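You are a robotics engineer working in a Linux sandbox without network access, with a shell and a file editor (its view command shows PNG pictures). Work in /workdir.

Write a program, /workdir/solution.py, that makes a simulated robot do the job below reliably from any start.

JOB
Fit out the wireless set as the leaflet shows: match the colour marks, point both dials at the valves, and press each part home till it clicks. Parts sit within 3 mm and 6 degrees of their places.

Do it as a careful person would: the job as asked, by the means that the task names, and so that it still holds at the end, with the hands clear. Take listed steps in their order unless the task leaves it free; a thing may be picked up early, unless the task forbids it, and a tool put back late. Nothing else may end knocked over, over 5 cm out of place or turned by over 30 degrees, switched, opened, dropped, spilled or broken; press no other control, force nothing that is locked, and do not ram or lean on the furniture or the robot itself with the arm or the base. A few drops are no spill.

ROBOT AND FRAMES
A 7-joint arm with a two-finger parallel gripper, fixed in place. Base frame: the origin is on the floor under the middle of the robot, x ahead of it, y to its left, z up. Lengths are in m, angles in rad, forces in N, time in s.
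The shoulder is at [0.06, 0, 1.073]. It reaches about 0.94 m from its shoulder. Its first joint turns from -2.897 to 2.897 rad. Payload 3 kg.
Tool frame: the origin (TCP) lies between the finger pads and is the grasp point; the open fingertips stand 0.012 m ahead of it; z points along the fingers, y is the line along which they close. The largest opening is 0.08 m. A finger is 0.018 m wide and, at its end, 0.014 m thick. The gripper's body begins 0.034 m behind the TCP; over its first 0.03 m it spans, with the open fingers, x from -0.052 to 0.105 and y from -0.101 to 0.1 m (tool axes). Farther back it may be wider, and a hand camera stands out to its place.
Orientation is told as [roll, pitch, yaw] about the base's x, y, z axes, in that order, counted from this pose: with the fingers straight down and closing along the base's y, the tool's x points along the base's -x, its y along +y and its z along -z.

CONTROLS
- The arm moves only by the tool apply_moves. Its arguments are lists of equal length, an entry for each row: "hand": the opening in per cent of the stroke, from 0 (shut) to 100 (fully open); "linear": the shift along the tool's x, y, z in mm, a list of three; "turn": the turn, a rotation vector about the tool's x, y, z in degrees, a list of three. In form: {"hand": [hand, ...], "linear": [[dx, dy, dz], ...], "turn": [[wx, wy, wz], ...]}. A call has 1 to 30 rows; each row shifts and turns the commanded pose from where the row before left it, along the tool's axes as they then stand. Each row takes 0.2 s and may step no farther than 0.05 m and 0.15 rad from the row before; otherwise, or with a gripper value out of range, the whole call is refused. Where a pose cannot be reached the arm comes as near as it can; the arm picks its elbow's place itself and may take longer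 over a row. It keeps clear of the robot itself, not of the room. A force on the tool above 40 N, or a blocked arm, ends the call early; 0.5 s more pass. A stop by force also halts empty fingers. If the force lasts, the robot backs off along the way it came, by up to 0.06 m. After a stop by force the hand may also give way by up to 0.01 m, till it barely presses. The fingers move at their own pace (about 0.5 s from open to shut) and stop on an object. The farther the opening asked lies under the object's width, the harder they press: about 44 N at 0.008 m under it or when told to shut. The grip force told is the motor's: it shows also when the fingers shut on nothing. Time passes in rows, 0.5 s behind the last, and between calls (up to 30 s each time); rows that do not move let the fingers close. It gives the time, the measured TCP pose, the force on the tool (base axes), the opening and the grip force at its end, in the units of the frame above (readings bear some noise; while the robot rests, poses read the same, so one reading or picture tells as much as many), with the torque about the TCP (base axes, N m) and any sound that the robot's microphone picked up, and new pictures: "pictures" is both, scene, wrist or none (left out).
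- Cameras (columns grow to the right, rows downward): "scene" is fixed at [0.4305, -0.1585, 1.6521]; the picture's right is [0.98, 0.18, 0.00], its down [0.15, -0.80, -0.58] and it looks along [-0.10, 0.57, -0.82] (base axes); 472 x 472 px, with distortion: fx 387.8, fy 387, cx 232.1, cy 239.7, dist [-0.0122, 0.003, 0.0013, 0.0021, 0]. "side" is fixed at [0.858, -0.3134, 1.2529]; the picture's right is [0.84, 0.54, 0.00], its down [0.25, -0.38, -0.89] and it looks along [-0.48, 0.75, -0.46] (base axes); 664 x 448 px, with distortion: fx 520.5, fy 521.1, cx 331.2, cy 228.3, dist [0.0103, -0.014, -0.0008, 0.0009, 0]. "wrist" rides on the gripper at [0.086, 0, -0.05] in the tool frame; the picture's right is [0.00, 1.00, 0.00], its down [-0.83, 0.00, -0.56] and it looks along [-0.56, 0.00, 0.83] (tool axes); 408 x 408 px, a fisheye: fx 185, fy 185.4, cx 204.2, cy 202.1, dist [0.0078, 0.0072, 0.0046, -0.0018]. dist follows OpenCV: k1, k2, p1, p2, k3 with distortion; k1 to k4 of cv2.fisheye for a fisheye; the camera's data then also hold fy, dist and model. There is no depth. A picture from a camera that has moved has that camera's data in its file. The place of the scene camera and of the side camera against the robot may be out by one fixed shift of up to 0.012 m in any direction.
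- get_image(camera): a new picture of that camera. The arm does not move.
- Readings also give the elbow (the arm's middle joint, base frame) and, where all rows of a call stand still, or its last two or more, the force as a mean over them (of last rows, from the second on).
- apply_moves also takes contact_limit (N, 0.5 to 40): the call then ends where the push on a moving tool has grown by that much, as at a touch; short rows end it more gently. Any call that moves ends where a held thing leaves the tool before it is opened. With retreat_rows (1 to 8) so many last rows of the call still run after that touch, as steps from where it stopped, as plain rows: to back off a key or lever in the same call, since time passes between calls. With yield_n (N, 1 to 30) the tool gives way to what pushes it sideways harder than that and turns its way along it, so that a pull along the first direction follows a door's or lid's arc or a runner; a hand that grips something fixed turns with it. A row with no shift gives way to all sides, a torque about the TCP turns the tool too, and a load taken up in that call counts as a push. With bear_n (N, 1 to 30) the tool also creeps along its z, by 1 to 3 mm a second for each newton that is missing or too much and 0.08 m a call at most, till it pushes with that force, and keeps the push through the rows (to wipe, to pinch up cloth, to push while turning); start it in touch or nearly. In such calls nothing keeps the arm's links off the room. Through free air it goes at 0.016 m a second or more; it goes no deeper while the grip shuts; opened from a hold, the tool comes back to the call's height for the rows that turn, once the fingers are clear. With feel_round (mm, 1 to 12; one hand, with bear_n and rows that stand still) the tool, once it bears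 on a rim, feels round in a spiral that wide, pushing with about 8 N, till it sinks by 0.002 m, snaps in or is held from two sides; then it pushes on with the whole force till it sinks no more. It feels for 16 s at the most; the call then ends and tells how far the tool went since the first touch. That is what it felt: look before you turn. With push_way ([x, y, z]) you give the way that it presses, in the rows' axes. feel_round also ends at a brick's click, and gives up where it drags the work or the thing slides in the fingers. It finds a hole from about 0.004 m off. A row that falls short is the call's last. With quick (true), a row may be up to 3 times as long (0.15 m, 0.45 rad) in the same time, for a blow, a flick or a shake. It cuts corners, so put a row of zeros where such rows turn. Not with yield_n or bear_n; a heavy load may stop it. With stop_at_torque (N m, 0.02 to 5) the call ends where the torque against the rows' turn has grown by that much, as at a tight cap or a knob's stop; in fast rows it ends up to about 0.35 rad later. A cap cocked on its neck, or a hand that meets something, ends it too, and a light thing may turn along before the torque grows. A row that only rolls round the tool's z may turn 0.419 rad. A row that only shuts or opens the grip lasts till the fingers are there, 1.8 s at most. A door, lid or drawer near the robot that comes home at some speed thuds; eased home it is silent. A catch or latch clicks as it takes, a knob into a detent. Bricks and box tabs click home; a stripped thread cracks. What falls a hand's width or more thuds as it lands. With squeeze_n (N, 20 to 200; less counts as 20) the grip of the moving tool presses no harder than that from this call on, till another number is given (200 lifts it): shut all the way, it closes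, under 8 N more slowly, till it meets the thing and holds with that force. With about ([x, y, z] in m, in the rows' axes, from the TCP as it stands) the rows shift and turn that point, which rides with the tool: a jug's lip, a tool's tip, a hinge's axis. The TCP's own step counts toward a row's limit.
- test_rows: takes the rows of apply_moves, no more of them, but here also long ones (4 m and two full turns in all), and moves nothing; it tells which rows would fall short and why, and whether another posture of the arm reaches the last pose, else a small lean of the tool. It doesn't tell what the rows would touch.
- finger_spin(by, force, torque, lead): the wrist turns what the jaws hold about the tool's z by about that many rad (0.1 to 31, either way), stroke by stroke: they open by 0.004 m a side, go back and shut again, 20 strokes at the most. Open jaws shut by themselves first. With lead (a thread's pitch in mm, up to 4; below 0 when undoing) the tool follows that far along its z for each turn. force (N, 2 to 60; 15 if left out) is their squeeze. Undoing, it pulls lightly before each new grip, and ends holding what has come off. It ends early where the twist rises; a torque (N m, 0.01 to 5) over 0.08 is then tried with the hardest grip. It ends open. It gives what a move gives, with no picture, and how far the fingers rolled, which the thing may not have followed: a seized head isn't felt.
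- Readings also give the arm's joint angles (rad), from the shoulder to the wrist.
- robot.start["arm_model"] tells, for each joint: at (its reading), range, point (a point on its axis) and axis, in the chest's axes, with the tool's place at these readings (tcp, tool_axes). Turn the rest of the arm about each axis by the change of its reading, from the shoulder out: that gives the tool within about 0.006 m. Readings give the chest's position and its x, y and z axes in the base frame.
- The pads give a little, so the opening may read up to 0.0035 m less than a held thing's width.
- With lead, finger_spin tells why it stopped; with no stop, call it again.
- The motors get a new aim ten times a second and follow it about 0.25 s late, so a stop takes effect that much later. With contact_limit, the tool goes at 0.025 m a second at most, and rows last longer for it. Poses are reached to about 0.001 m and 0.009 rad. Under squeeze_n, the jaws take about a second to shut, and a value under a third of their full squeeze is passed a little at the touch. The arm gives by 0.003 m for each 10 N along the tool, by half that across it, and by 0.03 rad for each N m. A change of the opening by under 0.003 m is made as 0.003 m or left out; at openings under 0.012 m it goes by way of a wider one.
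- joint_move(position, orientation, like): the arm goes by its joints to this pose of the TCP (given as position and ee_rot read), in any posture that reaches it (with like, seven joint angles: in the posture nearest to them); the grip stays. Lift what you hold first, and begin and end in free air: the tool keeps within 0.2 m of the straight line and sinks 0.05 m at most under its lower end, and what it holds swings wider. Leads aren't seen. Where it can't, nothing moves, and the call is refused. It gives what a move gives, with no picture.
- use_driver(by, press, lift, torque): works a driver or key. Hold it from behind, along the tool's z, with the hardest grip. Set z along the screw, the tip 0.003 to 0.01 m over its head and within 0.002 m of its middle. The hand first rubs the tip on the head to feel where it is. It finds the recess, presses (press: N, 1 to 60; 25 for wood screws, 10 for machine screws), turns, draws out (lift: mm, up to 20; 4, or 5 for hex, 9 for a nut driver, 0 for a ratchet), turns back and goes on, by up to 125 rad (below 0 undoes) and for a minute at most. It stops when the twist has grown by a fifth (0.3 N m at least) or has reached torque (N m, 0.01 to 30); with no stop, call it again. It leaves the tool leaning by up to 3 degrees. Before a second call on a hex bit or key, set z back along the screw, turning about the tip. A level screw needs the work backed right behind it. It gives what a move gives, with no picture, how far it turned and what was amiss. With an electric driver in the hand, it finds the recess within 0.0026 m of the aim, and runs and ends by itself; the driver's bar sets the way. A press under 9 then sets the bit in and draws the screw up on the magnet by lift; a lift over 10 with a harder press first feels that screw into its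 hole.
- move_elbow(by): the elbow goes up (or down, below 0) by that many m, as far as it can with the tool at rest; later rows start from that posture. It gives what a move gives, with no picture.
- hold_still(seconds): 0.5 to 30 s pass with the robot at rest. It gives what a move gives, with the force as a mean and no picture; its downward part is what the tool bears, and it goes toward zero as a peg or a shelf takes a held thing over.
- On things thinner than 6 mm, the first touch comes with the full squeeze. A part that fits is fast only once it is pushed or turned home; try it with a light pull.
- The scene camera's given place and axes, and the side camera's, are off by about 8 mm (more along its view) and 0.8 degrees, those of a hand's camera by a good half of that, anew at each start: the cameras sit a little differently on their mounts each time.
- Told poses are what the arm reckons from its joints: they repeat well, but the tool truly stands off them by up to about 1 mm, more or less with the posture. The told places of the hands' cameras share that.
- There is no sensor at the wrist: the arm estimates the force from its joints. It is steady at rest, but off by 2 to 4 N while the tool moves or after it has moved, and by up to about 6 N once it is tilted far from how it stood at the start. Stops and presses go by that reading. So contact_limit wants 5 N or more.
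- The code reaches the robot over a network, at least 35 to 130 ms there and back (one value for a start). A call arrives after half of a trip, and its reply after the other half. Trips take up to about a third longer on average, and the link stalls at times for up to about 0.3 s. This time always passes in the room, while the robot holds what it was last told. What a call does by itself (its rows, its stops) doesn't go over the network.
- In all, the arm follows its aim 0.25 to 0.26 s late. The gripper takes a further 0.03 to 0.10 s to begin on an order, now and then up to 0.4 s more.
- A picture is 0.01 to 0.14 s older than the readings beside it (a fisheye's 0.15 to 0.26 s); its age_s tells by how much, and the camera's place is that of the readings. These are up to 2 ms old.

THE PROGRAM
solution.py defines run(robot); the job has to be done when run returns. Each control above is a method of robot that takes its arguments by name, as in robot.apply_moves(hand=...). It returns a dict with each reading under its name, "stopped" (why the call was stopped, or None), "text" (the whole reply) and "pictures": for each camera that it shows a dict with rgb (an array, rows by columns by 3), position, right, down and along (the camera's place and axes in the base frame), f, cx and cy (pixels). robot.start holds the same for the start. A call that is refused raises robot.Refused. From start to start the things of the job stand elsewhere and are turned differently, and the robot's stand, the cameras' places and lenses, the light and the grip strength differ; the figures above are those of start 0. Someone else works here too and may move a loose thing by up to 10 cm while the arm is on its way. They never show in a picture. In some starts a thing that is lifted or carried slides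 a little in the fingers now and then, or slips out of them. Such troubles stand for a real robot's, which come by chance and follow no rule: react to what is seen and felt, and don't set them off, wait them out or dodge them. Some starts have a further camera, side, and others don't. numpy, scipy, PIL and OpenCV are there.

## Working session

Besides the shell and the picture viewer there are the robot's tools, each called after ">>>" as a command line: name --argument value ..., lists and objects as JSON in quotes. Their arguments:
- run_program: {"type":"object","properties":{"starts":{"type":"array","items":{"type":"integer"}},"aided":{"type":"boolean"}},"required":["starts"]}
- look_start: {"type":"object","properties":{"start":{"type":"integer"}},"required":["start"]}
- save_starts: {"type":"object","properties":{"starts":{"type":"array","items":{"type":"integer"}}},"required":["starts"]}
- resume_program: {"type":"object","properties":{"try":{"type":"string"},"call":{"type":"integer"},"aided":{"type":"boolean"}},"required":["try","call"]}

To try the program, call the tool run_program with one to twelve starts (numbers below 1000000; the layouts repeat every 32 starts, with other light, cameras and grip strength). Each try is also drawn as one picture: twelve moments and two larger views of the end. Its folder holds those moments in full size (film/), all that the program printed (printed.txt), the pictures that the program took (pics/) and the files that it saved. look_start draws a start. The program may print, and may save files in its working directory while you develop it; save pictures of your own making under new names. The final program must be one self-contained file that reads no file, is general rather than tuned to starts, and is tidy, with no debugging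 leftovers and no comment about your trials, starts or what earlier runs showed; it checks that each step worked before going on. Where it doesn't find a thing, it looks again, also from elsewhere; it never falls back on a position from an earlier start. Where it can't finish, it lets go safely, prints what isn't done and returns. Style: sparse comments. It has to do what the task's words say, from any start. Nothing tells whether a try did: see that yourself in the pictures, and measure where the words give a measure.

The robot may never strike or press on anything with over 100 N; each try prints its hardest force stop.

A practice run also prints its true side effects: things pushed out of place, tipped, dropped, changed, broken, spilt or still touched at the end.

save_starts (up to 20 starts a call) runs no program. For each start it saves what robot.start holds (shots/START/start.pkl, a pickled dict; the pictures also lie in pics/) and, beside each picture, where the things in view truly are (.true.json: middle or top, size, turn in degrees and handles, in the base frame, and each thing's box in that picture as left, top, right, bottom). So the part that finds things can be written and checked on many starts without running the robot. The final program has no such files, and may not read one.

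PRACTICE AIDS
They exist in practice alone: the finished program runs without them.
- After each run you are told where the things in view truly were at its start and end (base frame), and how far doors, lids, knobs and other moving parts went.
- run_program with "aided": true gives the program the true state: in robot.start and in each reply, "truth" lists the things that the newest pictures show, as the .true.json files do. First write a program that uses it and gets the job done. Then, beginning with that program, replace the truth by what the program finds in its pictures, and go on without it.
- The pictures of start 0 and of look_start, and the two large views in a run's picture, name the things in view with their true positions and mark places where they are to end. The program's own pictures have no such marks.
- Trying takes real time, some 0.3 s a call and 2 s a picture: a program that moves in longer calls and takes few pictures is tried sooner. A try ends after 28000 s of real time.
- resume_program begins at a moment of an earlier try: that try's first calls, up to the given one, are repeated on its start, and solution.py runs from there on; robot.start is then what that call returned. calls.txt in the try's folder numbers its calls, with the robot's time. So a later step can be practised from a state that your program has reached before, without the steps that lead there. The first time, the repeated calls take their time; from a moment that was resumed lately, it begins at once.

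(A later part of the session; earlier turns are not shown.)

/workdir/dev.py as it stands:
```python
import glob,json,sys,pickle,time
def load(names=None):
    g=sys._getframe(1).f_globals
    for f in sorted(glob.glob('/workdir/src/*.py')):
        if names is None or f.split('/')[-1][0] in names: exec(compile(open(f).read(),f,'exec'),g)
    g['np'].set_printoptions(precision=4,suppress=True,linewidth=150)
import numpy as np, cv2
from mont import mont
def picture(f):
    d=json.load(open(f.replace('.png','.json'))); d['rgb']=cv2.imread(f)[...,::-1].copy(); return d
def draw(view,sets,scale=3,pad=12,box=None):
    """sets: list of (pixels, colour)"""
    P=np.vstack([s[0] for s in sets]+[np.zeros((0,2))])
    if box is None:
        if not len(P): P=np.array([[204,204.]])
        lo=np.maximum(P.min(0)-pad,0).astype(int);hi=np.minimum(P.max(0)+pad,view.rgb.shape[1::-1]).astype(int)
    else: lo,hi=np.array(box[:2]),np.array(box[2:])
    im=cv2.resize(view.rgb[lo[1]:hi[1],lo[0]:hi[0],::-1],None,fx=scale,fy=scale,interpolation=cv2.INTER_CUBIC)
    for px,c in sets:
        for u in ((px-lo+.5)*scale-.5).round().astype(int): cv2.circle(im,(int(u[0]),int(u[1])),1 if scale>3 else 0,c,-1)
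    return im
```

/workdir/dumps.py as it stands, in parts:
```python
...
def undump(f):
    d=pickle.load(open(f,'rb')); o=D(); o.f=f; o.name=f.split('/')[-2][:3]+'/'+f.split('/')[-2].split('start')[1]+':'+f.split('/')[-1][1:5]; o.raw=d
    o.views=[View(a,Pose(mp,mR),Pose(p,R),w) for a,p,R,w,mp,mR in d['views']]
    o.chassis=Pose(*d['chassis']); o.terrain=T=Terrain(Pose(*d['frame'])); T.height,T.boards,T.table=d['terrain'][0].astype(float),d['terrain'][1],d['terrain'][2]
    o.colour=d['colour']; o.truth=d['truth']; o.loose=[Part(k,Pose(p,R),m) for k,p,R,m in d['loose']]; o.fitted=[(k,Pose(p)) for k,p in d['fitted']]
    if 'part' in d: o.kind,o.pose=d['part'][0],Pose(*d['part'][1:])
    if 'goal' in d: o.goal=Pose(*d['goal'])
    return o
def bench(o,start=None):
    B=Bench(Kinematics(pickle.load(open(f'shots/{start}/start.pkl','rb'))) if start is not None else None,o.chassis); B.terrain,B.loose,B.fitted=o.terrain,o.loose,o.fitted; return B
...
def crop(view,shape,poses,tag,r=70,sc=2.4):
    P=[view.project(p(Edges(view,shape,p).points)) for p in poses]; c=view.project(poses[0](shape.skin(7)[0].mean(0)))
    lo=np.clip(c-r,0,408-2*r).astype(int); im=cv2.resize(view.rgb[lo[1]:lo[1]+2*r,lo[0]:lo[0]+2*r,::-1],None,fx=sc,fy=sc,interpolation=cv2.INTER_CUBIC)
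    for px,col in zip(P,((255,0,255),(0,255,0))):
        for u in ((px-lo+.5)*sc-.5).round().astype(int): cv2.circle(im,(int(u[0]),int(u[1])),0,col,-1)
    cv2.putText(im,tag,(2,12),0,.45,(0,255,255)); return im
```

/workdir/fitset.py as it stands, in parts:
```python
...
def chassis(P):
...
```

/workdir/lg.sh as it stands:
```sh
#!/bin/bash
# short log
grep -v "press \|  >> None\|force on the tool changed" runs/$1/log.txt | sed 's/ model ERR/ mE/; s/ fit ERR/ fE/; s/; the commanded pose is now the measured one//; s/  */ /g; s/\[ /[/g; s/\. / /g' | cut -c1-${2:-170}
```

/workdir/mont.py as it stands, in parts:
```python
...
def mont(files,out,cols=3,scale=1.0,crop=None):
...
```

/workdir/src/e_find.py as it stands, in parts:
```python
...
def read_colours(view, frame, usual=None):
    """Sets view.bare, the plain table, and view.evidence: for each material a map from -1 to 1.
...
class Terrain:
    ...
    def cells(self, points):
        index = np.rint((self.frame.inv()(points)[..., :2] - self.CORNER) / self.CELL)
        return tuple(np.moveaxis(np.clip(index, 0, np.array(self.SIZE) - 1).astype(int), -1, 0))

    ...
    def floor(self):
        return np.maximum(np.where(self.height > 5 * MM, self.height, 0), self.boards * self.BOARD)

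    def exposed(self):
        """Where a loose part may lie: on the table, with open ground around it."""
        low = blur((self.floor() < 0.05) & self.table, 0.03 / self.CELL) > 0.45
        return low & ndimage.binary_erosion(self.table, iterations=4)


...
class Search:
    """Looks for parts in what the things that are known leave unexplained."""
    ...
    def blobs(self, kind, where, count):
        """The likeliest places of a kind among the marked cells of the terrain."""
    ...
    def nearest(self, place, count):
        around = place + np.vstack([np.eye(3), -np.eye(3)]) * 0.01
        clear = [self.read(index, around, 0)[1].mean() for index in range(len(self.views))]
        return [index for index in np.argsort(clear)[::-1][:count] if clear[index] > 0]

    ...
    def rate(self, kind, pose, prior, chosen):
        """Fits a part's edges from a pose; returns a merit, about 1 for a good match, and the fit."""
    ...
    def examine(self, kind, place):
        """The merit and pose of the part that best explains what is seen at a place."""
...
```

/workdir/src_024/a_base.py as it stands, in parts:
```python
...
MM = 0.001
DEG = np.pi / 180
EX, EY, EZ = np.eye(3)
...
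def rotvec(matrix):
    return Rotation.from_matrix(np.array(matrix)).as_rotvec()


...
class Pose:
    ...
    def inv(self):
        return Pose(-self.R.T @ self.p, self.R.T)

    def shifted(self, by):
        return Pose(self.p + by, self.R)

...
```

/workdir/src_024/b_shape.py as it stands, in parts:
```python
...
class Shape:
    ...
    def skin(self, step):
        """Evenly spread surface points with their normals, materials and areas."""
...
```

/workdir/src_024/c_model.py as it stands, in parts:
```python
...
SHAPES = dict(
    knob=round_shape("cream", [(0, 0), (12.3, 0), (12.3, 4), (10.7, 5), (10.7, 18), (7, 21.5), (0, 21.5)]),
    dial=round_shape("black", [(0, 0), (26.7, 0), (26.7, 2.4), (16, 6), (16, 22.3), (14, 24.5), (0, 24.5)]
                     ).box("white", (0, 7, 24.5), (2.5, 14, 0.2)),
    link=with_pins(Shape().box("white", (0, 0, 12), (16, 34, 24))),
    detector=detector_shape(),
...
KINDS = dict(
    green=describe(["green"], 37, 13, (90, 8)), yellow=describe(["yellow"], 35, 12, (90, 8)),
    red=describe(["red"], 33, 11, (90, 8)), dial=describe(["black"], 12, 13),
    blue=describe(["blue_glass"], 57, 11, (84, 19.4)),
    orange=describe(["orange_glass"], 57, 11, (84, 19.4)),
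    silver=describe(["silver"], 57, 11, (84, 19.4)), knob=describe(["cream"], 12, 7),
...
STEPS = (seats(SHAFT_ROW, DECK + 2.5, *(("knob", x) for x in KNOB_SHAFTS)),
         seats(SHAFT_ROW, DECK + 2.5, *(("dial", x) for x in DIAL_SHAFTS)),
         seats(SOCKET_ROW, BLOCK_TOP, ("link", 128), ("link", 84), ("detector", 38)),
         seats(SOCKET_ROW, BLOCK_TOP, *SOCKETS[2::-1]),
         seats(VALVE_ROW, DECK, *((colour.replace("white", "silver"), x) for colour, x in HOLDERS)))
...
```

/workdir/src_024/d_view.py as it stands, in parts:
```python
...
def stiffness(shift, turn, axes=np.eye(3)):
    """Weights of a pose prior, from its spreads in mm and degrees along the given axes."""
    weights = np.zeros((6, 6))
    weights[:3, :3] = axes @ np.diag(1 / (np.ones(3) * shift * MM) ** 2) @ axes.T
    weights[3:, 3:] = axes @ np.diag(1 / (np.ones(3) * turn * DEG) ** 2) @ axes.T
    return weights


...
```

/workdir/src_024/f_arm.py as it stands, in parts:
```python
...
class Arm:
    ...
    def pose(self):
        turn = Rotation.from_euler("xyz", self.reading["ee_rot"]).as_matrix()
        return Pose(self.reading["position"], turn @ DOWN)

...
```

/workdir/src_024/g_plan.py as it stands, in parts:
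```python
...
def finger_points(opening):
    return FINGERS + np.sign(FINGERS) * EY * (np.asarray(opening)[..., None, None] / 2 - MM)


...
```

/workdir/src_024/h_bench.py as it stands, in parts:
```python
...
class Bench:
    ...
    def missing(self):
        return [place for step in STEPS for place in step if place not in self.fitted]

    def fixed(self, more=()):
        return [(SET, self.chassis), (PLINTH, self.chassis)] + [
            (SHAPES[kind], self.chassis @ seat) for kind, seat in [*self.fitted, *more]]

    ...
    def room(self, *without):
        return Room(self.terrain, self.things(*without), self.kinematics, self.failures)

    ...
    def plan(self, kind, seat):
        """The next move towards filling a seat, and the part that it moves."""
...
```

```bash
cd /workdir; ./lg.sh 024_start30 190 | grep -n "orange\|missed\|drag\|TROUBLE\|>>" | head -120
```

```text
46: 243 843 >> stopped in row 1: it sank and bears again, or is held from two sides [] [1.1 0.5 1.9] w 33.2
59: 298 985 >> stopped in row 4: the held thing left the tool ['heard: thud'] [1.1 -1.6 -1.2] w 0.0
60: 298 985 TROUBLE the link slipped out of the hand
76: 386 1291 PLAN drag red [59 -144 8.] -> [45 -203.] c7.7 (az167 ln0 cam-0) (az167 ln0 cam-0)
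78: 394 1333 PLAN drag red [58 -144 8.] -> [46 -203.] c7.7 (az167 ln0 cam-0) (az167 ln0 cam-0)
80: 401 1354 drag -2.48 [-2.3 -4.3 5.4]
81: 402 1362 dragged [0.7 0.7 0.2] [2.7 -0.8 5.3]
86: 420 1409 >> stopped in row 1: the held thing left the tool [] [0.9 -1.4 -1.4] w 0.0
87: 420 1409 TROUBLE the red slipped out of the hand
97: 482 1624 PLAN drag yellow [102 -135 8.] -> [113 -174.] c7.8 (az167 ln0 cam+0) (az167 ln0 cam+0)
99: 490 1657 PLAN drag yellow [101 -135 8.] -> [102 -159.] c7.6 (az167 ln0 cam-0) (az167 ln0 cam-0)
101: 497 1680 drag -2.71 [0.4 -2.7 7.6]
102: 498 1685 dragged [0.9 2 0.4] [3.2 0.7 4.6]
154: 720 2334 >> stopped in row 2: the force on the tool passed its limit at 40 N (the readings are from after the stop) ['heard: snap'] [-1.5 0.6 1 ] w 38.1
155: 723 2343 PLAN drag orange [-425 -151 19.] -> [-442 -204.] c9.2 (az167 ln0 cam+0) (az167 ln0 cam+0)
156: 731 2364 inspect orange 0.51 0.88 moved [0.7 -0.1 0.1] 0.44 ERR [-0.8 -0.2 -0.2] tilt 84/84
157: 731 2368 PLAN drag orange [-425 -151 19.] -> [-441 -203.] c9.0 (az167 ln0 cam+0) (az167 ln0 cam+0)
159: 737 2390 recheck orange 0.84 0.84 moved [-0.1 0.4 0 ] 0.23 ERR [-0.9 0.2 -0.2] tilt 84/84
160: 740 2398 drag -2.59 [2.2 1.2 5 ]
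161: 741 2404 dragged [14.5 7.2 -0.2] [1.9 -0.6 2.2]
162: 751 2431 inspect orange 0.64 0.84 moved [16.7 6.6 -0 ] 0.68 ERR [-1.7 -0 -0.2] tilt 84/84
163: 751 2431 PLAN fit orange [-430 -171 19.] -> [62 71.] c3.8 (az-100 ln54 cam+54) (az-45 ln30 cam-30)
165: 756 2446 recheck orange 0.88 0.88 moved [0.3 -0.2 0 ] 0.06 ERR [-1.4 -0.2 -0.2] tilt 84/84
166: 758 2451 missed [6.1 0 -4.6] [2 -1.3 -0.9]
168: 767 2469 inspect orange 0.67 0.82 moved [0.2 -0.1 -0.1] 0.99 ERR [-1.4 -0.1 -0.3] tilt 84/84
169: 767 2470 PLAN fit orange [-429 -171 19.] -> [62 71.] c4.6 (az-100 ln29 cam-29) (az-45 ln55 cam+55)
171: 771 2485 recheck orange 0.84 0.84 moved [0.1 -0.1 -0.1] 0.73 ERR [-1.3 -0.3 -0.3] tilt 84/84
172: 773 2490 missed [-5.8 -0 -9.8] [1.3 -0.5 1.2]
174: 782 2513 inspect orange 0.54 0.83 moved [0.7 -0.3 0.1] 1.72 ERR [-0.8 -0.3 -0.2] tilt 84/84
175: 782 2526 PLAN fit orange [-428 -171 19.] -> [62 71.] c6.4 (az-98 ln54 cam+54) (az-45 ln30 cam-30)
177: 787 2562 recheck orange 0.88 0.88 moved [-0.2 0.1 0 ] 0.88 ERR [-0.9 -0.4 -0.2] tilt 84/84
178: 789 2567 missed [4.2 -0.6 -3.2] [-0.2 -2 1.9]
180: 798 2588 inspect orange 0.67 0.79 moved [-0.5 0.4 -0 ] 0.25 ERR [-1.5 -0 -0.3] tilt 84/84
181: 798 2602 PLAN fit orange [-429 -171 19.] -> [62 71.] c7.6 (az-99 ln29 cam-29) (az-45 ln55 cam+55)
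183: 802 2639 recheck orange 0.75 0.75 moved [0.1 -0.3 -0.1] 0.49 ERR [-1.3 -0.4 -0.4] tilt 84/84
184: 804 2643 missed [-5.5 1 -9.2] [0.7 -1.7 -0.9]
186: 813 2665 inspect orange 0.53 0.82 moved [0.3 0.1 0.1] 0.73 ERR [-1 -0.1 -0.2] tilt 84/84
187: 813 2679 PLAN fit orange [-429 -171 19.] -> [62 71.] c9.4 (az-99 ln54 cam+54) (az-45 ln30 cam-30)
189: 818 2711 recheck orange 0.9 0.9 moved [-0.5 0 0 ] 1.14 ERR [-1.3 -0.4 -0.2] tilt 84/84
190: 820 2715 missed [3.6 -0.6 -2.6] [1 -1 2.]
192: 829 2734 inspect orange 0.69 0.83 moved [-0.1 0.2 -0 ] 0.48 ERR [-1.5 -0.1 -0.3] tilt 84/84
193: 829 2748 PLAN fit orange [-429 -171 19.] -> [62 71.] c10.6 (az-100 ln29 cam-29) (az-45 ln55 cam+55)
195: 833 2780 recheck orange 0.81 0.81 moved [0.2 -0.1 -0 ] 0.64 ERR [-1.3 -0.3 -0.3] tilt 84/84
196: 835 2785 missed [-3.9 1 -7.8] [2.3 -0.3 -1 ]
198: 844 2805 inspect orange 0.55 0.83 moved [0.4 -0.3 0.1] 1.11 ERR [-1 -0.3 -0.2] tilt 84/84
199: 844 2819 PLAN fit orange [-428 -171 19.] -> [62 71.] c12.4 (az-99 ln54 cam+54) (az-45 ln30 cam-30)
201: 849 2851 recheck orange 0.89 0.89 moved [-0.4 0.4 0 ] 1.09 ERR [-1.2 -0.1 -0.2] tilt 84/84
202: 851 2856 missed [3.3 -0.8 -2.3] [2.1 -1.4 2.3]
204: 860 2875 inspect orange 0.68 0.81 moved [0 -0.4 -0 ] 1.08 ERR [-1.3 -0.3 -0.2] tilt 84/84
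205: 860 2888 PLAN fit orange [-429 -171 19.] -> [62 71.] c13.6 (az-99 ln29 cam-29) (az-45 ln55 cam+55)
207: 864 2920 recheck orange 0.84 0.84 moved [-0.3 -0.2 -0 ] 0.43 ERR [-1.6 -0.6 -0.3] tilt 84/84
208: 866 2924 missed [-3.6 -0.2 -6.1] [1.5 -0.6 0.1]
210: 875 2945 inspect orange 0.51 0.81 moved [0.6 0.2 0.1] 0.94 ERR [-1.1 -0.1 -0.1] tilt 84/84
211: 875 2959 PLAN drag orange [-429 -171 19.] -> [-430 -226.] c13.7 (az167 ln0 cam+0) (az167 ln0 cam+0)
212: 879 2982 recheck orange 0.82 0.82 moved [-0.3 0.5 0.1] 0.7 ERR [-1.3 0.3 -0 ] tilt 84/84
213: 882 2988 drag -3.29 [1.4 -0.1 5.2]
214: 883 2993 dragged [-0.2 -0.8 -3.8] [0.9 0 0 ]
215: 893 3012 inspect orange 0.53 0.81 moved [53.8 49.5 -0.3] 9.29 ERR [-0.6 0.3 -0.4] tilt 84/84
216: 893 3016 PLAN drag orange [-427 -153 19.] -> [-445 -206.] c14.4 (az167 ln0 cam+0) (az167 ln0 cam+0)
217: 899 3035 inspect orange 0.48 0.87 moved [-0.4 0.1 0 ] 0.31 ERR [-1 0.4 -0.3] tilt 84/84
218: 899 3047 PLAN drag orange [-428 -154 19.] -> [-445 -206.] c14.4 (az167 ln0 cam+0) (az167 ln0 cam+0)
219: 905 3067 recheck orange 0.86 0.86 moved [0.3 0.3 0.1] 0.07 ERR [-0.7 0.7 -0.2] tilt 84/84
220: 908 3072 drag -2.32 [-0.3 -0.4 5 ]
221: 909 3076 dragged [-0.2 1.8 2.5] [1.4 0.7 8.4]
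222: 919 3095 inspect orange 0.59 0.83 moved [52.4 5.2 0 ] 2.44 ERR [-0.9 -1.4 -0.2] tilt 84/84
223: 919 3106 PLAN drag orange [-413 -164 19.] -> [-424 -202.] c13.9 (az167 ln0 cam+0) (az167 ln0 cam+0)
224: 925 3131 inspect orange 0.64 0.83 moved [0.1 -0.3 0.1] 0.45 ERR [-0.9 -1.5 -0.2] tilt 84/84
225: 925 3144 PLAN drag orange [-413 -164 19.] -> [-421 -218.] c13.8 (az167 ln0 cam+0) (az167 ln0 cam+0)
226: 929 3164 recheck orange 0.79 0.79 moved [-0.3 0.8 0.1] 0.24 ERR [-1.2 -0.8 -0 ] tilt 84/84
227: 932 3170 drag -3.08 [-0.6 -0.8 5.5]
228: 933 3175 dragged [0.4 0.1 -4.1] [1.7 -0.6 -0.4]
229: 943 3194 inspect orange 0.53 0.88 moved [43.6 46.7 -0.2] 5.45 ERR [-0.7 0.2 -0.4] tilt 84/84
230: 943 3198 PLAN drag orange [-424 -153 19.] -> [-437 -207.] c14.7 (az-15 ln10 cam-10) (az-15 ln10 cam-10)
231: 949 3212 inspect orange 0.49 0.86 moved [0.6 -1.5 0.1] 2.12 ERR [-0.3 -0.9 -0.2] tilt 84/84
232: 949 3216 PLAN drag orange [-422 -154 19.] -> [-433 -208.] c14.4 (az167 ln0 cam+0) (az167 ln0 cam+0)
233: 953 3228 recheck orange 0.88 0.88 moved [-0.3 0.7 0.1] 0.53 ERR [-0.7 -0 -0.1] tilt 84/84
234: 956 3232 drag -3.04 [1.7 1 4.2]
235: 957 3235 dragged [1.1 0.5 2.3] [2.3 0.9 7.3]
236: 967 3250 inspect orange 0.63 0.8 moved [28.5 19.6 -0.1] 0.35 ERR [-1.3 -0.8 -0.3] tilt 84/84
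237: 967 3262 PLAN drag orange [-428 -172 19.] -> [-435 -212.] c14.2 (az167 ln0 cam+0) (az167 ln0 cam+0)
238: 973 3283 recheck orange 0.88 0.88 moved [-0 0.9 0.1] 0.55 ERR [-1.2 -0 -0.1] tilt 84/84
239: 976 3288 drag -3.24 [0.7 0.5 4.2]
240: 977 3292 dragged [0.5 -1.2 -3 ] [0.9 0.6 -0.5]
241: 987 3310 inspect orange 0.57 0.81 moved [44.2 22.6 -0.1] 0.53 ERR [-0.8 -1.1 -0.2] tilt 84/84
242: 987 3321 PLAN drag orange [-419 -164 19.] -> [-431 -218.] c13.8 (az167 ln0 cam+0) (az167 ln0 cam+0)
243: 993 3345 inspect orange 0.51 0.88 moved [-0.1 -0.1 0.1] 0.21 ERR [-0.8 -1.1 -0.1] tilt 84/84
244: 993 3357 PLAN drag orange [-419 -164 19.] -> [-431 -218.] c13.6 (az167 ln0 cam+0) (az167 ln0 cam+0)
245: 999 3384 recheck orange 0.83 0.83 moved [-0.6 0.7 0.1] 0.35 ERR [-1.4 -0.4 0 ] tilt 84/84
246:1002 3389 drag -3.18 [-1.5 0.6 3.6]
247:1003 3392 dragged [0.7 0.4 -4.2] [0 -0.2 1.2]
248:1013 3408 inspect orange 0.51 0.84 moved [53.3 48.4 -0.2] 5.05 ERR [-1.2 0.4 -0.3] tilt 84/84
249:1013 3412 PLAN drag orange [-428 -146 19.] -> [-448 -197.] c15.1 (az-15 ln20 cam-20) (az-15 ln20 cam-20)
250:1019 3426 inspect orange 0.49 0.9 moved [0.3 -0.5 0.1] 0.99 ERR [-1 0.1 -0.2] tilt 84/84
251:1019 3431 PLAN drag orange [-428 -146 19.] -> [-447 -197.] c15.1 (az-15 ln20 cam-20) (az-15 ln20 cam-20)
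252:1023 3446 recheck orange 0.77 0.77 moved [-0 0.6 0.1] 0.34 ERR [-1.1 0.8 -0.2] tilt 84/84
253:1026 3450 drag -3.28 [1 0.6 3.9]
254:1027 3453 dragged [-0.5 0.5 -3.8] [0.6 0.2 -0.1]
255:1037 3466 inspect orange 0.65 0.75 moved [23 -3.7 -0.1] 16.24 ERR [-1 -1.5 -0.2] tilt 84/84
256:1037 3478 PLAN fit orange [-429 -183 19.] -> [62 71.] c6.6 (az-87 ln39 cam-39) (az-45 ln45 cam+45)
257:1044 3499 recheck orange 0.85 0.85 moved [0.2 0.6 0.1] 0.08 ERR [-0.8 -0.9 -0.1] tilt 84/84
258:1044 3507 PLAN fit orange [-429 -183 19.] -> [62 71.] c10.4 (az-87 ln39 cam+39) (az-60 ln45 cam-45)
259:1050 3522 recheck orange 0.85 0.85 moved [-0.1 0.1 0 ] 0.75 ERR [-0.8 -0.9 -0 ] tilt 84/84
261:1058 3540 align orange 0.86 d [-0.3 -0 0.1] [0 -0.3 -0 ] set 0.62 [-0.6 0.1 0.8] mE [0.4 0.8 1.1] tilt 0/1 fE [0.4 0.9 1.3] tilt 0/1
```

```bash
cd /workdir; ./lg.sh 024_start43 190 | tail -60
```

```text
 270 923 put [-0.1 0.4 0.3] [1.5 -0.1 2.2]
 272 925 PLAN fit link [-344 -245 8.] -> [128 5.] c0.1 (az-90 ln45 cam+45) (az-0 ln45 cam-45)
 276 933 recheck link 0.99 0.99 moved [-0.2 0.3 0 ] 0.13 ERR [0.5 -0.3 -0.2] tilt 90/90
 281 940 gripped 33.1 34.0 [-0 0.8 -0.3] [1.4 0 -0.5]
 285 955 >> stopped in row 5: the held thing left the tool [] [-0.2 1 1.5] w 0.0
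 285 955 TROUBLE the link slipped out of the hand
 320 1012 relocate 0.77 [0.2 0.3 0 ] [-0 -0 -0.1]
 341 1159 survey 17 gre(222,-308)67 yel(293,-4)58 red(382,-280)72 blu(-272,32)81 ora(-380,-59)64 sil(-188,-316)76 sil(-314,-48)54 sil(-270,-114)53 lin(-459,115)44
 341 1161 travel 4
 349 1222 inspect link 0.46 0.34 moved [-0 -1.6 -0 ] 0.15 ERR [466.7 298.8 -52 ] tilt 90/0
 349 1222 TROUBLE lost sight of a link
 384 1277 relocate 0.76 [-0 0.3 -0 ] [0 -0 0.]
 384 1357 survey 10 gre(222,-308)70 yel(293,-4)61 red(382,-280)70 blu(-272,32)78 ora(-379,-59)54 sil(-188,-316)76 sil(-314,-48)57 sil(-270,-114)53 lin(-439,-13)45
 384 1374 PLAN park silver [-314 -48 65.] -> [-344 -244.] c28.7 (az79 ln0 cam+0) (az119 ln0 cam-0)
 390 1411 inspect silver 0.61 0.73 moved [0.7 0.6 -0 ] 0.05 ERR [2.1 0.6 -0 ] tilt 0/0
 390 1423 PLAN park silver [-315 -48 65.] -> [-344 -244.] c28.7 (az79 ln0 cam+0) (az160 ln0 cam-0)
 395 1448 recheck silver 0.73 0.73 moved [-0.4 0 -0 ] 0.07 ERR [1.7 0.6 -0 ] tilt 0/0
 398 1454 gripped 38.2 39.47 [0.2 0.1 0 ] [-0.8 0.8 0.6]
 404 1484 put [-0.1 0.4 0.2] [-0.6 0.9 0.7]
 406 1493 PLAN park orange [-379 -59 65.] -> [0 -196.] c24.9 (az-23 ln10 cam-10) (az75 ln10 cam-10)
 415 1524 inspect orange 0.78 0.84 moved [0.1 0.3 -0.1] 0.14 ERR [1.3 -0.3 -0 ] tilt 0/0
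 415 1532 PLAN park orange [-380 -59 65.] -> [-148 -196.] c24.6 (az-1 ln40 cam+40) (az180 ln40 cam+40)
 419 1550 recheck orange 0.92 0.92 moved [-1 -0.3 0 ] 0.01 ERR [0.3 -0.7 0 ] tilt 0/0
 424 1559 gripped 36.4 39.91 [-0.2 0.5 -0.8] [-1.5 1 0.9]
 430 1587 put [-0.2 -0 0.3] [0.2 0.3 -0.2]
 432 1592 PLAN drag link [-439 -13 26.] -> [-366 38.] c20.6 (az15 ln48 cam+48) (az15 ln48 cam+48)
 432 1593 travel 4
 438 1607 travel 4
 441 1616 inspect link NONE
 441 1616 TROUBLE lost sight of a link
 475 1680 relocate 0.77 [0.1 0.4 0 ] [-0 -0 -0.]
 496 1855 survey 17 gre(222,-308)69 yel(293,-4)56 red(382,-280)73 blu(-272,32)78 ora(-148,-195)65 sil(-188,-316)75 sil(-270,-114)57 sil(-345,-245)53
 496 1856 PLAN none link 128.0
 496 1856 TROUBLE no way to get at one
 496 1860 travel 4
 529 1957 relocate 0.73 [-0 0.4 0 ] [-0 -0 -0.]
 550 2107 survey 17 gre(222,-308)68 yel(293,-4)58 red(382,-280)72 blu(-273,32)79 ora(-148,-195)68 sil(-188,-316)77 sil(-270,-114)55 sil(-345,-245)53
 550 2107 PLAN none link 128.0
 550 2107 TROUBLE no way to get at one
 550 2108 travel 4
 582 2189 relocate 0.76 [-0.4 0.3 0 ] [-0 -0 -0.]
 603 2327 survey 17 gre(222,-308)68 yel(293,-4)57 red(382,-280)72 blu(-272,32)80 ora(-148,-195)70 sil(-188,-316)77 sil(-270,-114)57 sil(-345,-245)54
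 603 2328 PLAN none link 128.0
 603 2328 TROUBLE no way to get at one
 603 2329 travel 4
 635 2398 relocate 0.76 [-0.1 0.6 -0 ] [0 -0 0.]
 656 2547 survey 17 gre(222,-308)68 yel(293,-4)59 red(382,-280)71 blu(-273,32)81 ora(-148,-195)68 sil(-189,-316)76 sil(-270,-114)58 sil(-346,-245)54 lin(-460,115)41
 656 2552 travel 4
 661 2603 travel 3
 665 2626 inspect link NONE
 665 2626 TROUBLE lost sight of a link
 667 2636 travel 3
 699 2699 relocate 0.77 [-0.2 0.5 -0 ] [0 -0 0.]
 720 2840 survey 17 gre(222,-308)69 yel(292,-4)61 red(382,-280)72 blu(-272,32)82 ora(-148,-195)67 sil(-188,-316)77 sil(-270,-114)58 sil(-346,-245)55
 720 2840 PLAN none link 128.0
 720 2840 TROUBLE no way to get at one
 720 2841 travel 4
 728 2891 review kno 0.95 [-0.2 0.2 0.1] kno 0.98 [-0.1 0.6 0.1] kno 0.96 [0.2 0.7 0.1] dia 0.87 [0.4 0.6 -0.8] ptr -3 dia 0.85 [0.1 0.6 0 ] ptr 9 det 0.80 [0.6 1.1 -0.2] lin 0.94 [0.2 0.2 -
 728 2891 DONE 7 troubles 7
 728 2891 ABORT
```

```bash
cd /workdir; ls runs/024_start30 | grep -i "^d07\|^d08" | head -30; cat > t48.py <<'EOF'
from dumps import *
o=undump('runs/024_start30/d0767_inspect.pkl'); B=bench(o,30)
part=[p for p in o.loose if p.kind=='orange'][0]
R=B.room(part); H=R.height
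c=(R.onto(part.middle)[:2]/R.cell).astype(int); r=70
im=cv2.applyColorMap(np.uint8(np.clip(H[c[0]-r:c[0]+r,c[1]-r:c[1]+r].T[::-1]/0.06*255,0,255)),cv2.COLORMAP_JET); im=cv2.resize(im,(560,560),interpolation=cv2.INTER_NEAREST)
def put(P,col):
    for u in R.onto(P)[:,:2]/R.cell-c+r: cv2.circle(im,(int(u[0]*4),int(560-u[1]*4)),1,col,-1)
put(part.pose(part.shape.skin(3)[0]),(0,140,255))
seat=[s for k,s in sum(STEPS,[]) if k=='orange'][0]; m,_=B.plan('orange',seat); put(m.start(finger_points(m.opening)),(255,255,255)); print(m.cost,m.opening)
ims=[im]+[cv2.resize(v.rgb[...,::-1],(560,560),interpolation=cv2.INTER_CUBIC) for v in o.views]
cv2.imwrite('v/a.png',np.hstack(ims))
for t in o.truth: print(t['name'],o.chassis.inv()(np.array(t['centre']))*1000,np.array(t['size'])*1000,t.get('yaw'))
print(rotvec(o.chassis.R)/DEG)
EOF
python3 t48.py
```

```text
d0702_recheck.pkl
d0713_align.pkl
d0731_inspect.pkl
d0737_recheck.pkl
d0751_inspect.pkl
d0756_recheck.pkl
d0767_inspect.pkl
d0771_recheck.pkl
d0782_inspect.pkl
d0787_recheck.pkl
d0798_inspect.pkl
d0802_recheck.pkl
d0813_inspect.pkl
d0818_recheck.pkl
d0829_inspect.pkl
d0833_recheck.pkl
d0844_inspect.pkl
d0849_recheck.pkl
d0860_inspect.pkl
d0864_recheck.pkl
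d0875_inspect.pkl
d0879_recheck.pkl
d0893_inspect.pkl
d0899_inspect.pkl
3.786929275976402 0.057999999999999996
silver valve [ 0.2 70.7 84.3] [40. 40. 87.] -126.0
blue valve [-62.1  69.2  84.3] [40. 40. 87.] 9.0
silver valve [-124.3   70.6   84.2] [40. 40. 87.] -126.0
orange valve [-425.9 -156.8   18. ] [40. 40. 87.] 124.0
silver valve [-234.9 -211.7   18.2] [40. 40. 87.] -126.0
red coil [-121.4    4.1   75.2] [16. 42. 66.] -45.0
yellow coil [-67.6   4.2  77.3] [16. 46. 70.] -45.0
green coil [-13.9   4.2  79.3] [16. 50. 74.] -44.0
crystal detector [38.4  4.3 63.4] [17. 34. 42.] -45.0
white link plug [128.2   5.1  60.5] [16. 34. 36.] -45.0
white link plug [84.4  5.  60.4] [16. 34. 36.] -44.0
tuning dial [-117.   -68.    54.2] [54. 51. 24.] -44.0
tuning dial [118.4 -67.   54.5] [54. 51. 24.] -48.0
small cream knob [ 51.3 -67.8  53.4] [25. 25. 21.] 31.0
small cream knob [  1.1 -67.2  53.4] [25. 25. 21.] -63.0
small cream knob [-49.1 -67.9  53.3] [25. 25. 21.] 172.0
[  0.    0.  -45.1]
```

View /workdir/v/a.png

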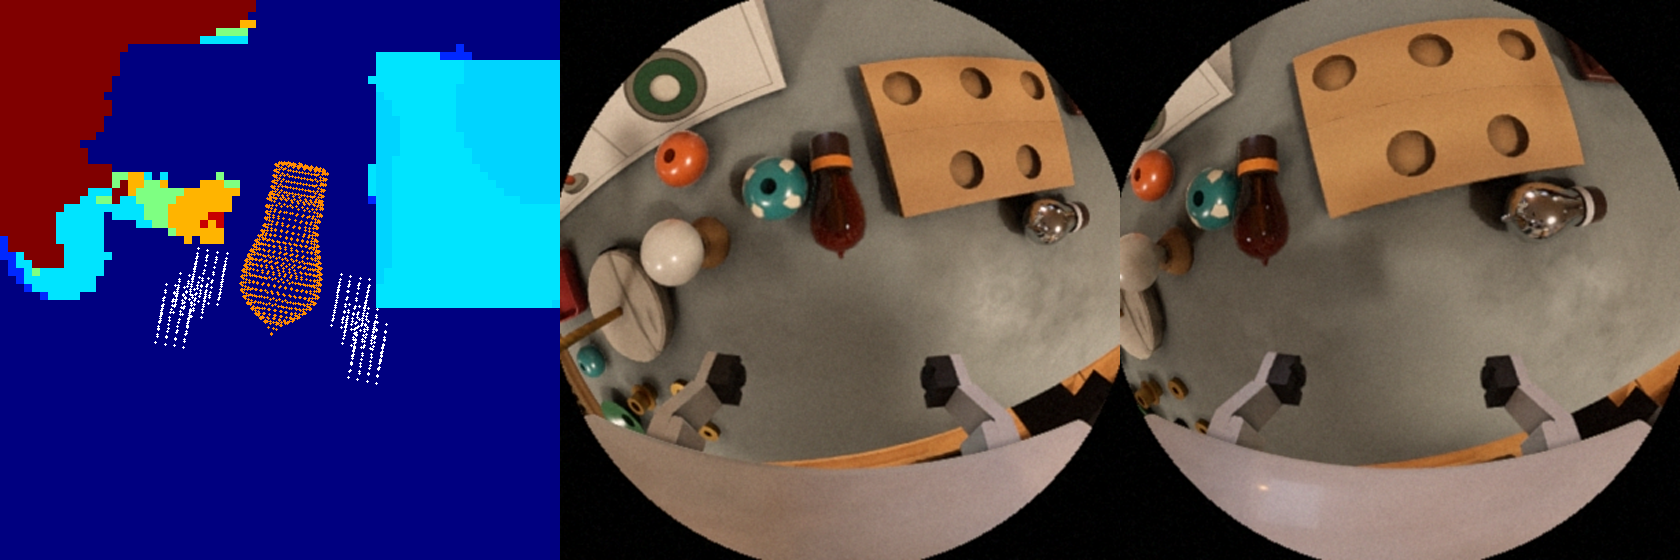

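```bash
cd /workdir; grep -c missed runs/02[124]_*/log.txt | grep -v ":0"; grep missed runs/02[124]_*/log.txt | grep -v start30 | cut -c1-150; echo; grep -h TROUBLE runs/02[124]_*/log.txt | sed 's/^ *[0-9]* *[0-9]* //' | sort | uniq -c | sort -rn; grep -h NOSOCKET runs/02[124]_*/log.txt | wc -l; grep -h "refused" runs/02[124]_*/log.txt | cut -c1-250
```

```text
runs/021_start1/log.txt:2
runs/021_start19/log.txt:1
runs/021_start2/log.txt:1
runs/021_start22/log.txt:1
runs/021_start24/log.txt:4
runs/022_start17/log.txt:1
runs/022_start19/log.txt:3
runs/024_start30/log.txt:8
runs/021_start1/log.txt: 292 1261 missed [-0.  -0.  -0.3] [-1.5  0.2  1.2]
runs/021_start1/log.txt: 543 2162 missed [-0.1  0.3  0.3] [0.3 0.  0.5]
runs/021_start19/log.txt: 365 1467 missed [0.2 1.1 0. ] [2.1 0.4 0.3]
runs/021_start2/log.txt: 662 2409 missed [-0.2 -0.5 -0.2] [-1.8 -2.7  0.3]
runs/021_start22/log.txt: 589 2369 missed [ 0.1 -0.1 -0.3] [-0.4 -0.2  2.7]
runs/021_start24/log.txt: 190  886 missed [ 0.1 -0.1  0.2] [-0.4  0.4  2.4]
runs/021_start24/log.txt: 207  940 missed [ 0.1 -0.  -0.3] [0.7 1.5 1.5]
runs/021_start24/log.txt: 224  990 missed [-0.2  0.3  0. ] [0.5 0.5 2.9]
runs/021_start24/log.txt: 621 2441 missed [-0.  -0.2  0.2] [-1.7  0.3  2.4]
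runs/022_start17/log.txt: 350 1552 missed [-4.4  0.9 -9.7] [0.2 0.1 2.5]
runs/022_start19/log.txt: 337 1684 missed [-0.9 -0.  -1.6] [ 0.3  0.5 -0.4]
runs/022_start19/log.txt: 356 1731 missed [ 1. -0. -0.] [ 0.   1.5 -0.6]
runs/022_start19/log.txt: 373 1776 missed [-0.1 -0.2  0.1] [ 0.7 -0.3  1. ]

     16 TROUBLE no way to get at one
     12 TROUBLE no clear way
      4 TROUBLE the held thing left the tool; the commanded pose is now the measured one
      3 TROUBLE the link slipped out of the hand
      3 TROUBLE the arm fell short
      3 TROUBLE lost sight of a link
      2 TROUBLE the silver slipped out of the hand
      2 TROUBLE the red slipped out of the hand
      2 TROUBLE lost sight of a dial
      1 TROUBLE the detector slipped out of the hand
      1 TROUBLE the blue slipped out of the hand
      1 TROUBLE stopped in row 30: the held thing left the tool; the commanded pose is now the measured one
      1 TROUBLE lost sight of a silver
      1 TROUBLE lost sight of a orange
      1 TROUBLE lost sight of a blue
4
 398 1760 refused [ 0.7  0.7  0.   1.5  0.7  1.  -1.8] [ 0.8  0.8 -0.   1.2  0.9  1.4  1.3]
 314 1346 refused [0.5 0.9 0.  1.2 1.  0.6 1.8] [ 0.5  0.8 -0.   1.2  0.7  1.4 -2. ]
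 565 2261 refused [ 1.1  1.   0.1  0.9  0.7  1.1 -1.5] [ 0.8  0.6  0.   1.6 -1.   0.5 -1.8]
 342 1514 refused [ 0.4  1.  -0.   1.1  0.6  0.9 -1.3] [ 0.8  0.9 -0.   1.2  1.2  1.2  0.9]
 358 1537 refused [ 0.   0.6  0.   1.7  0.7  1.1 -2.1] [ 0.8  1.  -0.   1.   1.   1.3  1.2]
 207  937 refused [ 0.3  0.4  0.1  2.2  1.4  0.3 -1.9] [ 0.6  1.1 -0.   0.9  1.   1.4  1.1]
 362 1547 refused [ 1.1  0.6  0.1  1.6  0.   1.5 -3. ] [ 0.8  1.  -0.   1.   1.   1.3  1.2]
 256 1144 refused [-0.4  0.9 -0.   1.3  1.   0.6  1.7] [ 0.1  0.2 -0.   2.5 -1.5  0.5 -0.8]
 236 1028 refused [-0.8 -0.  -0.   2.8  1.7  0.6  0.5] [-0.1  0.6 -0.   1.7  0.9  1.1 -2.2]
 478 1774 refused [0.6 0.7 0.  1.3 0.6 1.  1.6] [ 0.2  0.5  0.   1.7 -0.7  0.7 -1.7]
 531 2020 refused [0.5 0.5 0.  1.8 0.7 0.7 1.7] [ 0.3  0.6  0.   1.5 -0.6  0.9 -1.6]
 520 2181 refused [0.5 0.8 0.  1.1 0.4 1.6 0.8] [ 0.2  0.6  0.   1.6 -0.7  0.8 -1.7]
 751 3078 refused [ 0.4  0.9  0.   1.1 -0.8  0.7 -1.9] [ 0.3  0.2 -0.   2.1  0.8  1.1  0.9]
 207 1020 refused [ 0.5  0.3 -0.2  2.2  1.9 -0.4 -1.2] [ 0.6  0.6 -0.1  1.8  0.4  0.4 -1.2]
 280 1344 refused [ 0.3  0.4  0.   2.2  1.2  0.3 -1.7] [ 0.6  1.2 -0.   0.8  1.   1.5  1.1]
 456 1968 refused [ 1.   0.4  0.1  2.1  0.5  1.  -2.4] [ 0.9  1.1 -0.   1.   1.1  1.2  1.2]
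 505 2114 refused [ 1.1  0.6  0.1  1.6  0.   1.6 -3. ] [ 0.8  1.  -0.   1.   1.   1.3  1.2]
 570 2295 refused [ 1.   0.4  0.1  2.   0.5  1.1 -2.4] [ 0.7  1.  -0.   1.   1.1  1.4  1.2]
 505 2039 refused [1.2 0.7 0.1 1.4 0.5 1.1 1.3] [ 0.9  0.7  0.   1.4 -0.6  0.8 -1.8]
 314 1380 refused [ 1.9  0.5 -2.1  2.6 -2.6 -0.4 -3. ] [ 1.3  0.4 -1.1  2.4 -1.   0.3 -2.6]
 316 1391 refused [ 1.4  1.  -1.4  1.9 -2.4 -0.6 -0.8] [ 0.8  0.2 -0.   2.1  0.6  1.1 -2.2]
 489 1689 refused [ 0.2  0.3  0.3  2.3 -2.  -0.4  1.3] [ 0.7  0.6 -0.   1.6 -1.3  0.4 -1.5] it found no way there; nothing moved
 491 1702 refused [ 1.2  1.1 -0.8  0.9 -2.8 -0.6  0.7] [ 1.2  0.9 -0.8  0.9 -2.8 -0.6  0.7] it found no way there; nothing moved
 494 1716 refused [ 1.3  0.6 -1.   1.2 -2.5 -0.5  0.6] [ 1.2  0.4 -0.5  1.4 -1.5  0.7  0. ] it found no way there; nothing moved
 277  967 refused [-0.6  0.3  0.   2.5  1.5  0.5  0.7] [-0.4  0.9  0.   1.4  0.9  1.4 -2.4] it found no way there; nothing moved
 280  928 refused [ 0.5  1.1  0.   1.1 -0.8  0.5 -1.9] [ 0.9  0.3 -0.   2.3  1.5  0.6  0.9] it found no way there; nothing moved
 541 1793 refused [ 0.9  0.5  0.1  1.8  0.4  1.4 -2.6] [ 0.8  1.  -0.   1.   1.   1.3  1.2] it found no way there; nothing moved
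 596 1979 refused [ 0.9  0.4  0.   2.   0.5  1.2 -2.5] [ 0.7  1.  -0.   1.   1.   1.5  1.1] it found no way there; nothing moved
 630 2071 refused [1.2 0.8 0.  1.3 0.5 0.9 1.6] [ 1.   1.  -0.   1.   0.   0.7 -3.2] it found no way there; nothing moved
 293 1004 refused [-0.2  0.8  0.   1.3  0.4  1.1 -1.9] [ 0.2  0.8 -0.   1.4  1.4  1.2  1. ] it found no way there; nothing moved
 518 1622 refused [1.2 0.7 0.  1.4 0.5 1.2 1.2] [ 0.9  0.7  0.   1.4 -0.6  0.8 -1.8] it found no way there; nothing moved
 305  959 refused [-0.3 -0.1 -0.   2.8 -2.2  0.3 -3.6] [ 0.1  0.2 -0.   2.  -1.6  1.  -2.3] it found no way there; nothing moved
```

```bash
cd /workdir; ls runs/024_start43 | grep survey; cat > t49.py <<'EOF'
from dumps import *
o=undump('runs/024_start43/d0341_survey.pkl'); B=bench(o); 
B.fitted=[pl for pl in sum(STEPS,[]) if any(k==pl[0] and np.allclose(p.p,pl[1].p) for k,p in o.fitted)]
for v in o.views: read_colours(v,o.terrain.frame,o.colour)
S=Search(o.views,o.terrain,B.fixed()); where=o.terrain.exposed()
print([ (o.chassis.inv()(p)*1000).round() for p in S.blobs('link',where,9)])
for k,s in B.missing():
    P=o.chassis@s; ch=S.nearest(P(KINDS[k].middle),4)
    t=time.time(); m,p=S.rate(k,P.shifted(2*MM*EZ),stiffness((1,1,4),2),ch); m2,p2=S.examine(k,P(KINDS[k].middle))
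    print(k,s.p*1000,round(m,2),(p.p-P.p)*1000,round(m2,2),(p2.p-P.p)*1000 if p2 else None,round(time.time()-t,1))
s=[s for k,s in B.missing() if k=='link'][0]; P=o.chassis@s
mont([crop(o.views[i],SHAPES['link'],[P],str(i),30,5) for i in S.nearest(P.p,6)],'v/a.png',6,1)
EOF
python3 t49.py
```

```text
d0048_survey.pkl
d0341_survey.pkl
d0384_survey.pkl
d0496_survey.pkl
d0550_survey.pkl
d0603_survey.pkl
d0656_survey.pkl
d0720_survey.pkl
[array([-192., -316.,   25.]), array([-536., -160.,   65.]), array([516., 132.,  10.]), array([-272., -112.,   65.]), array([-608., -196.,   25.]), array([-632., -236.,   45.]), array([-600., -232.,   65.]), array([-448.,  116.,   10.]), array([-496.,  116.,   10.])]
link [128.    4.6  54.3] 0.72 [ 0.7 -0.   0.7] 0.7 [0.6 0.2 0.7] 0.6
green [-14.    4.6  54.3] 0.0 [-1.1 -0.9  7.2] 0.0 None 0.8
yellow [-68.    4.6  54.3] 0.0 [-5.3 -2.5  4.9] 0.0 None 0.7
red [-122.     4.6   54.3] 0.0 [-0.9  3.   2.7] 0.0 None 0.5
silver [-124.    70.8   40.5] 0.0 [ 0.5 -0.7 -1.6] 0.0 None 0.5
blue [-62.   70.8  40.5] 0.0 [ 1.3 -2.9  3.2] 0.0 None 0.6
silver [ 0.  70.8 40.5] 0.0 [-4.   4.5 -0.5] 0.13 [ 51.2 -17.3  -8.3] 0.6
orange [62.  70.8 40.5] 0.0 [2.2 0.7 4.4] 0.0 None 0.7
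silver [124.   70.8  40.5] 0.0 [0.9 0.9 5.3] 0.0 None 0.6
```

View /workdir/v/a.png

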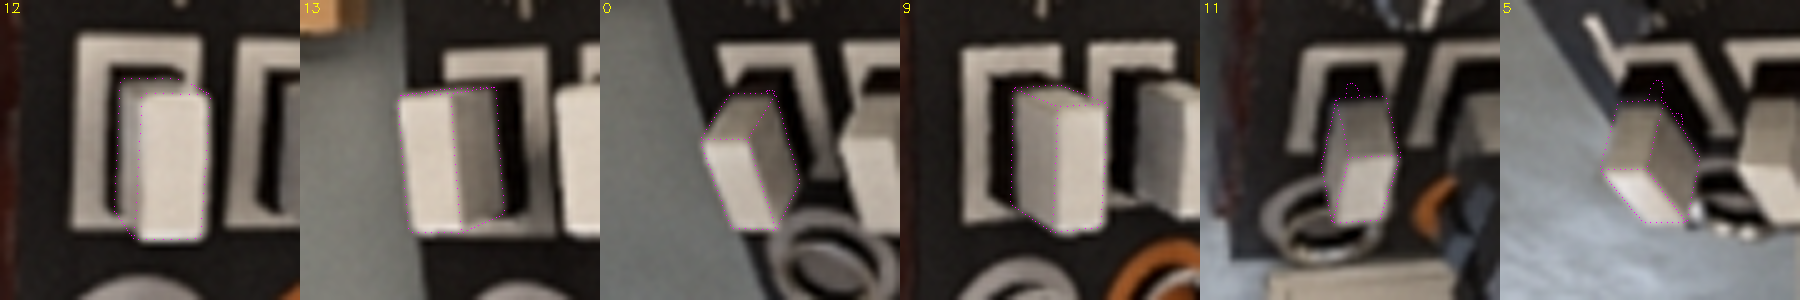

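```bash
cd /workdir; cat >> t49.py <<'EOF'
T=o.terrain; x,y=np.moveaxis(T.places,2,0); onset=(np.abs(x)<.17)&(np.abs(y)<.115)
print('exposed share',where[onset].mean(), 'at seat', where[T.cells(P.p)], T.height[T.cells(P.p)])
print([ (o.chassis.inv()(p)*1000).round() for p in S.blobs('link',onset,9)])
H=T.floor(); im=cv2.applyColorMap(np.uint8(np.clip(H.T[::-1]/0.1*255,0,255)),cv2.COLORMAP_JET); im[~where.T[::-1]]//=2
cv2.imwrite('v/a.png',cv2.resize(im,None,fx=3,fy=3,interpolation=cv2.INTER_NEAREST))
EOF
python3 t49.py | tail -2
```

```text
exposed share 1.0 at seat True 0.0020008087158203125
[array([132.,   8.,  65.]), array([-0., 68., 65.]), array([-120.,   60.,   45.]), array([-64.,  92.,  45.])]
```

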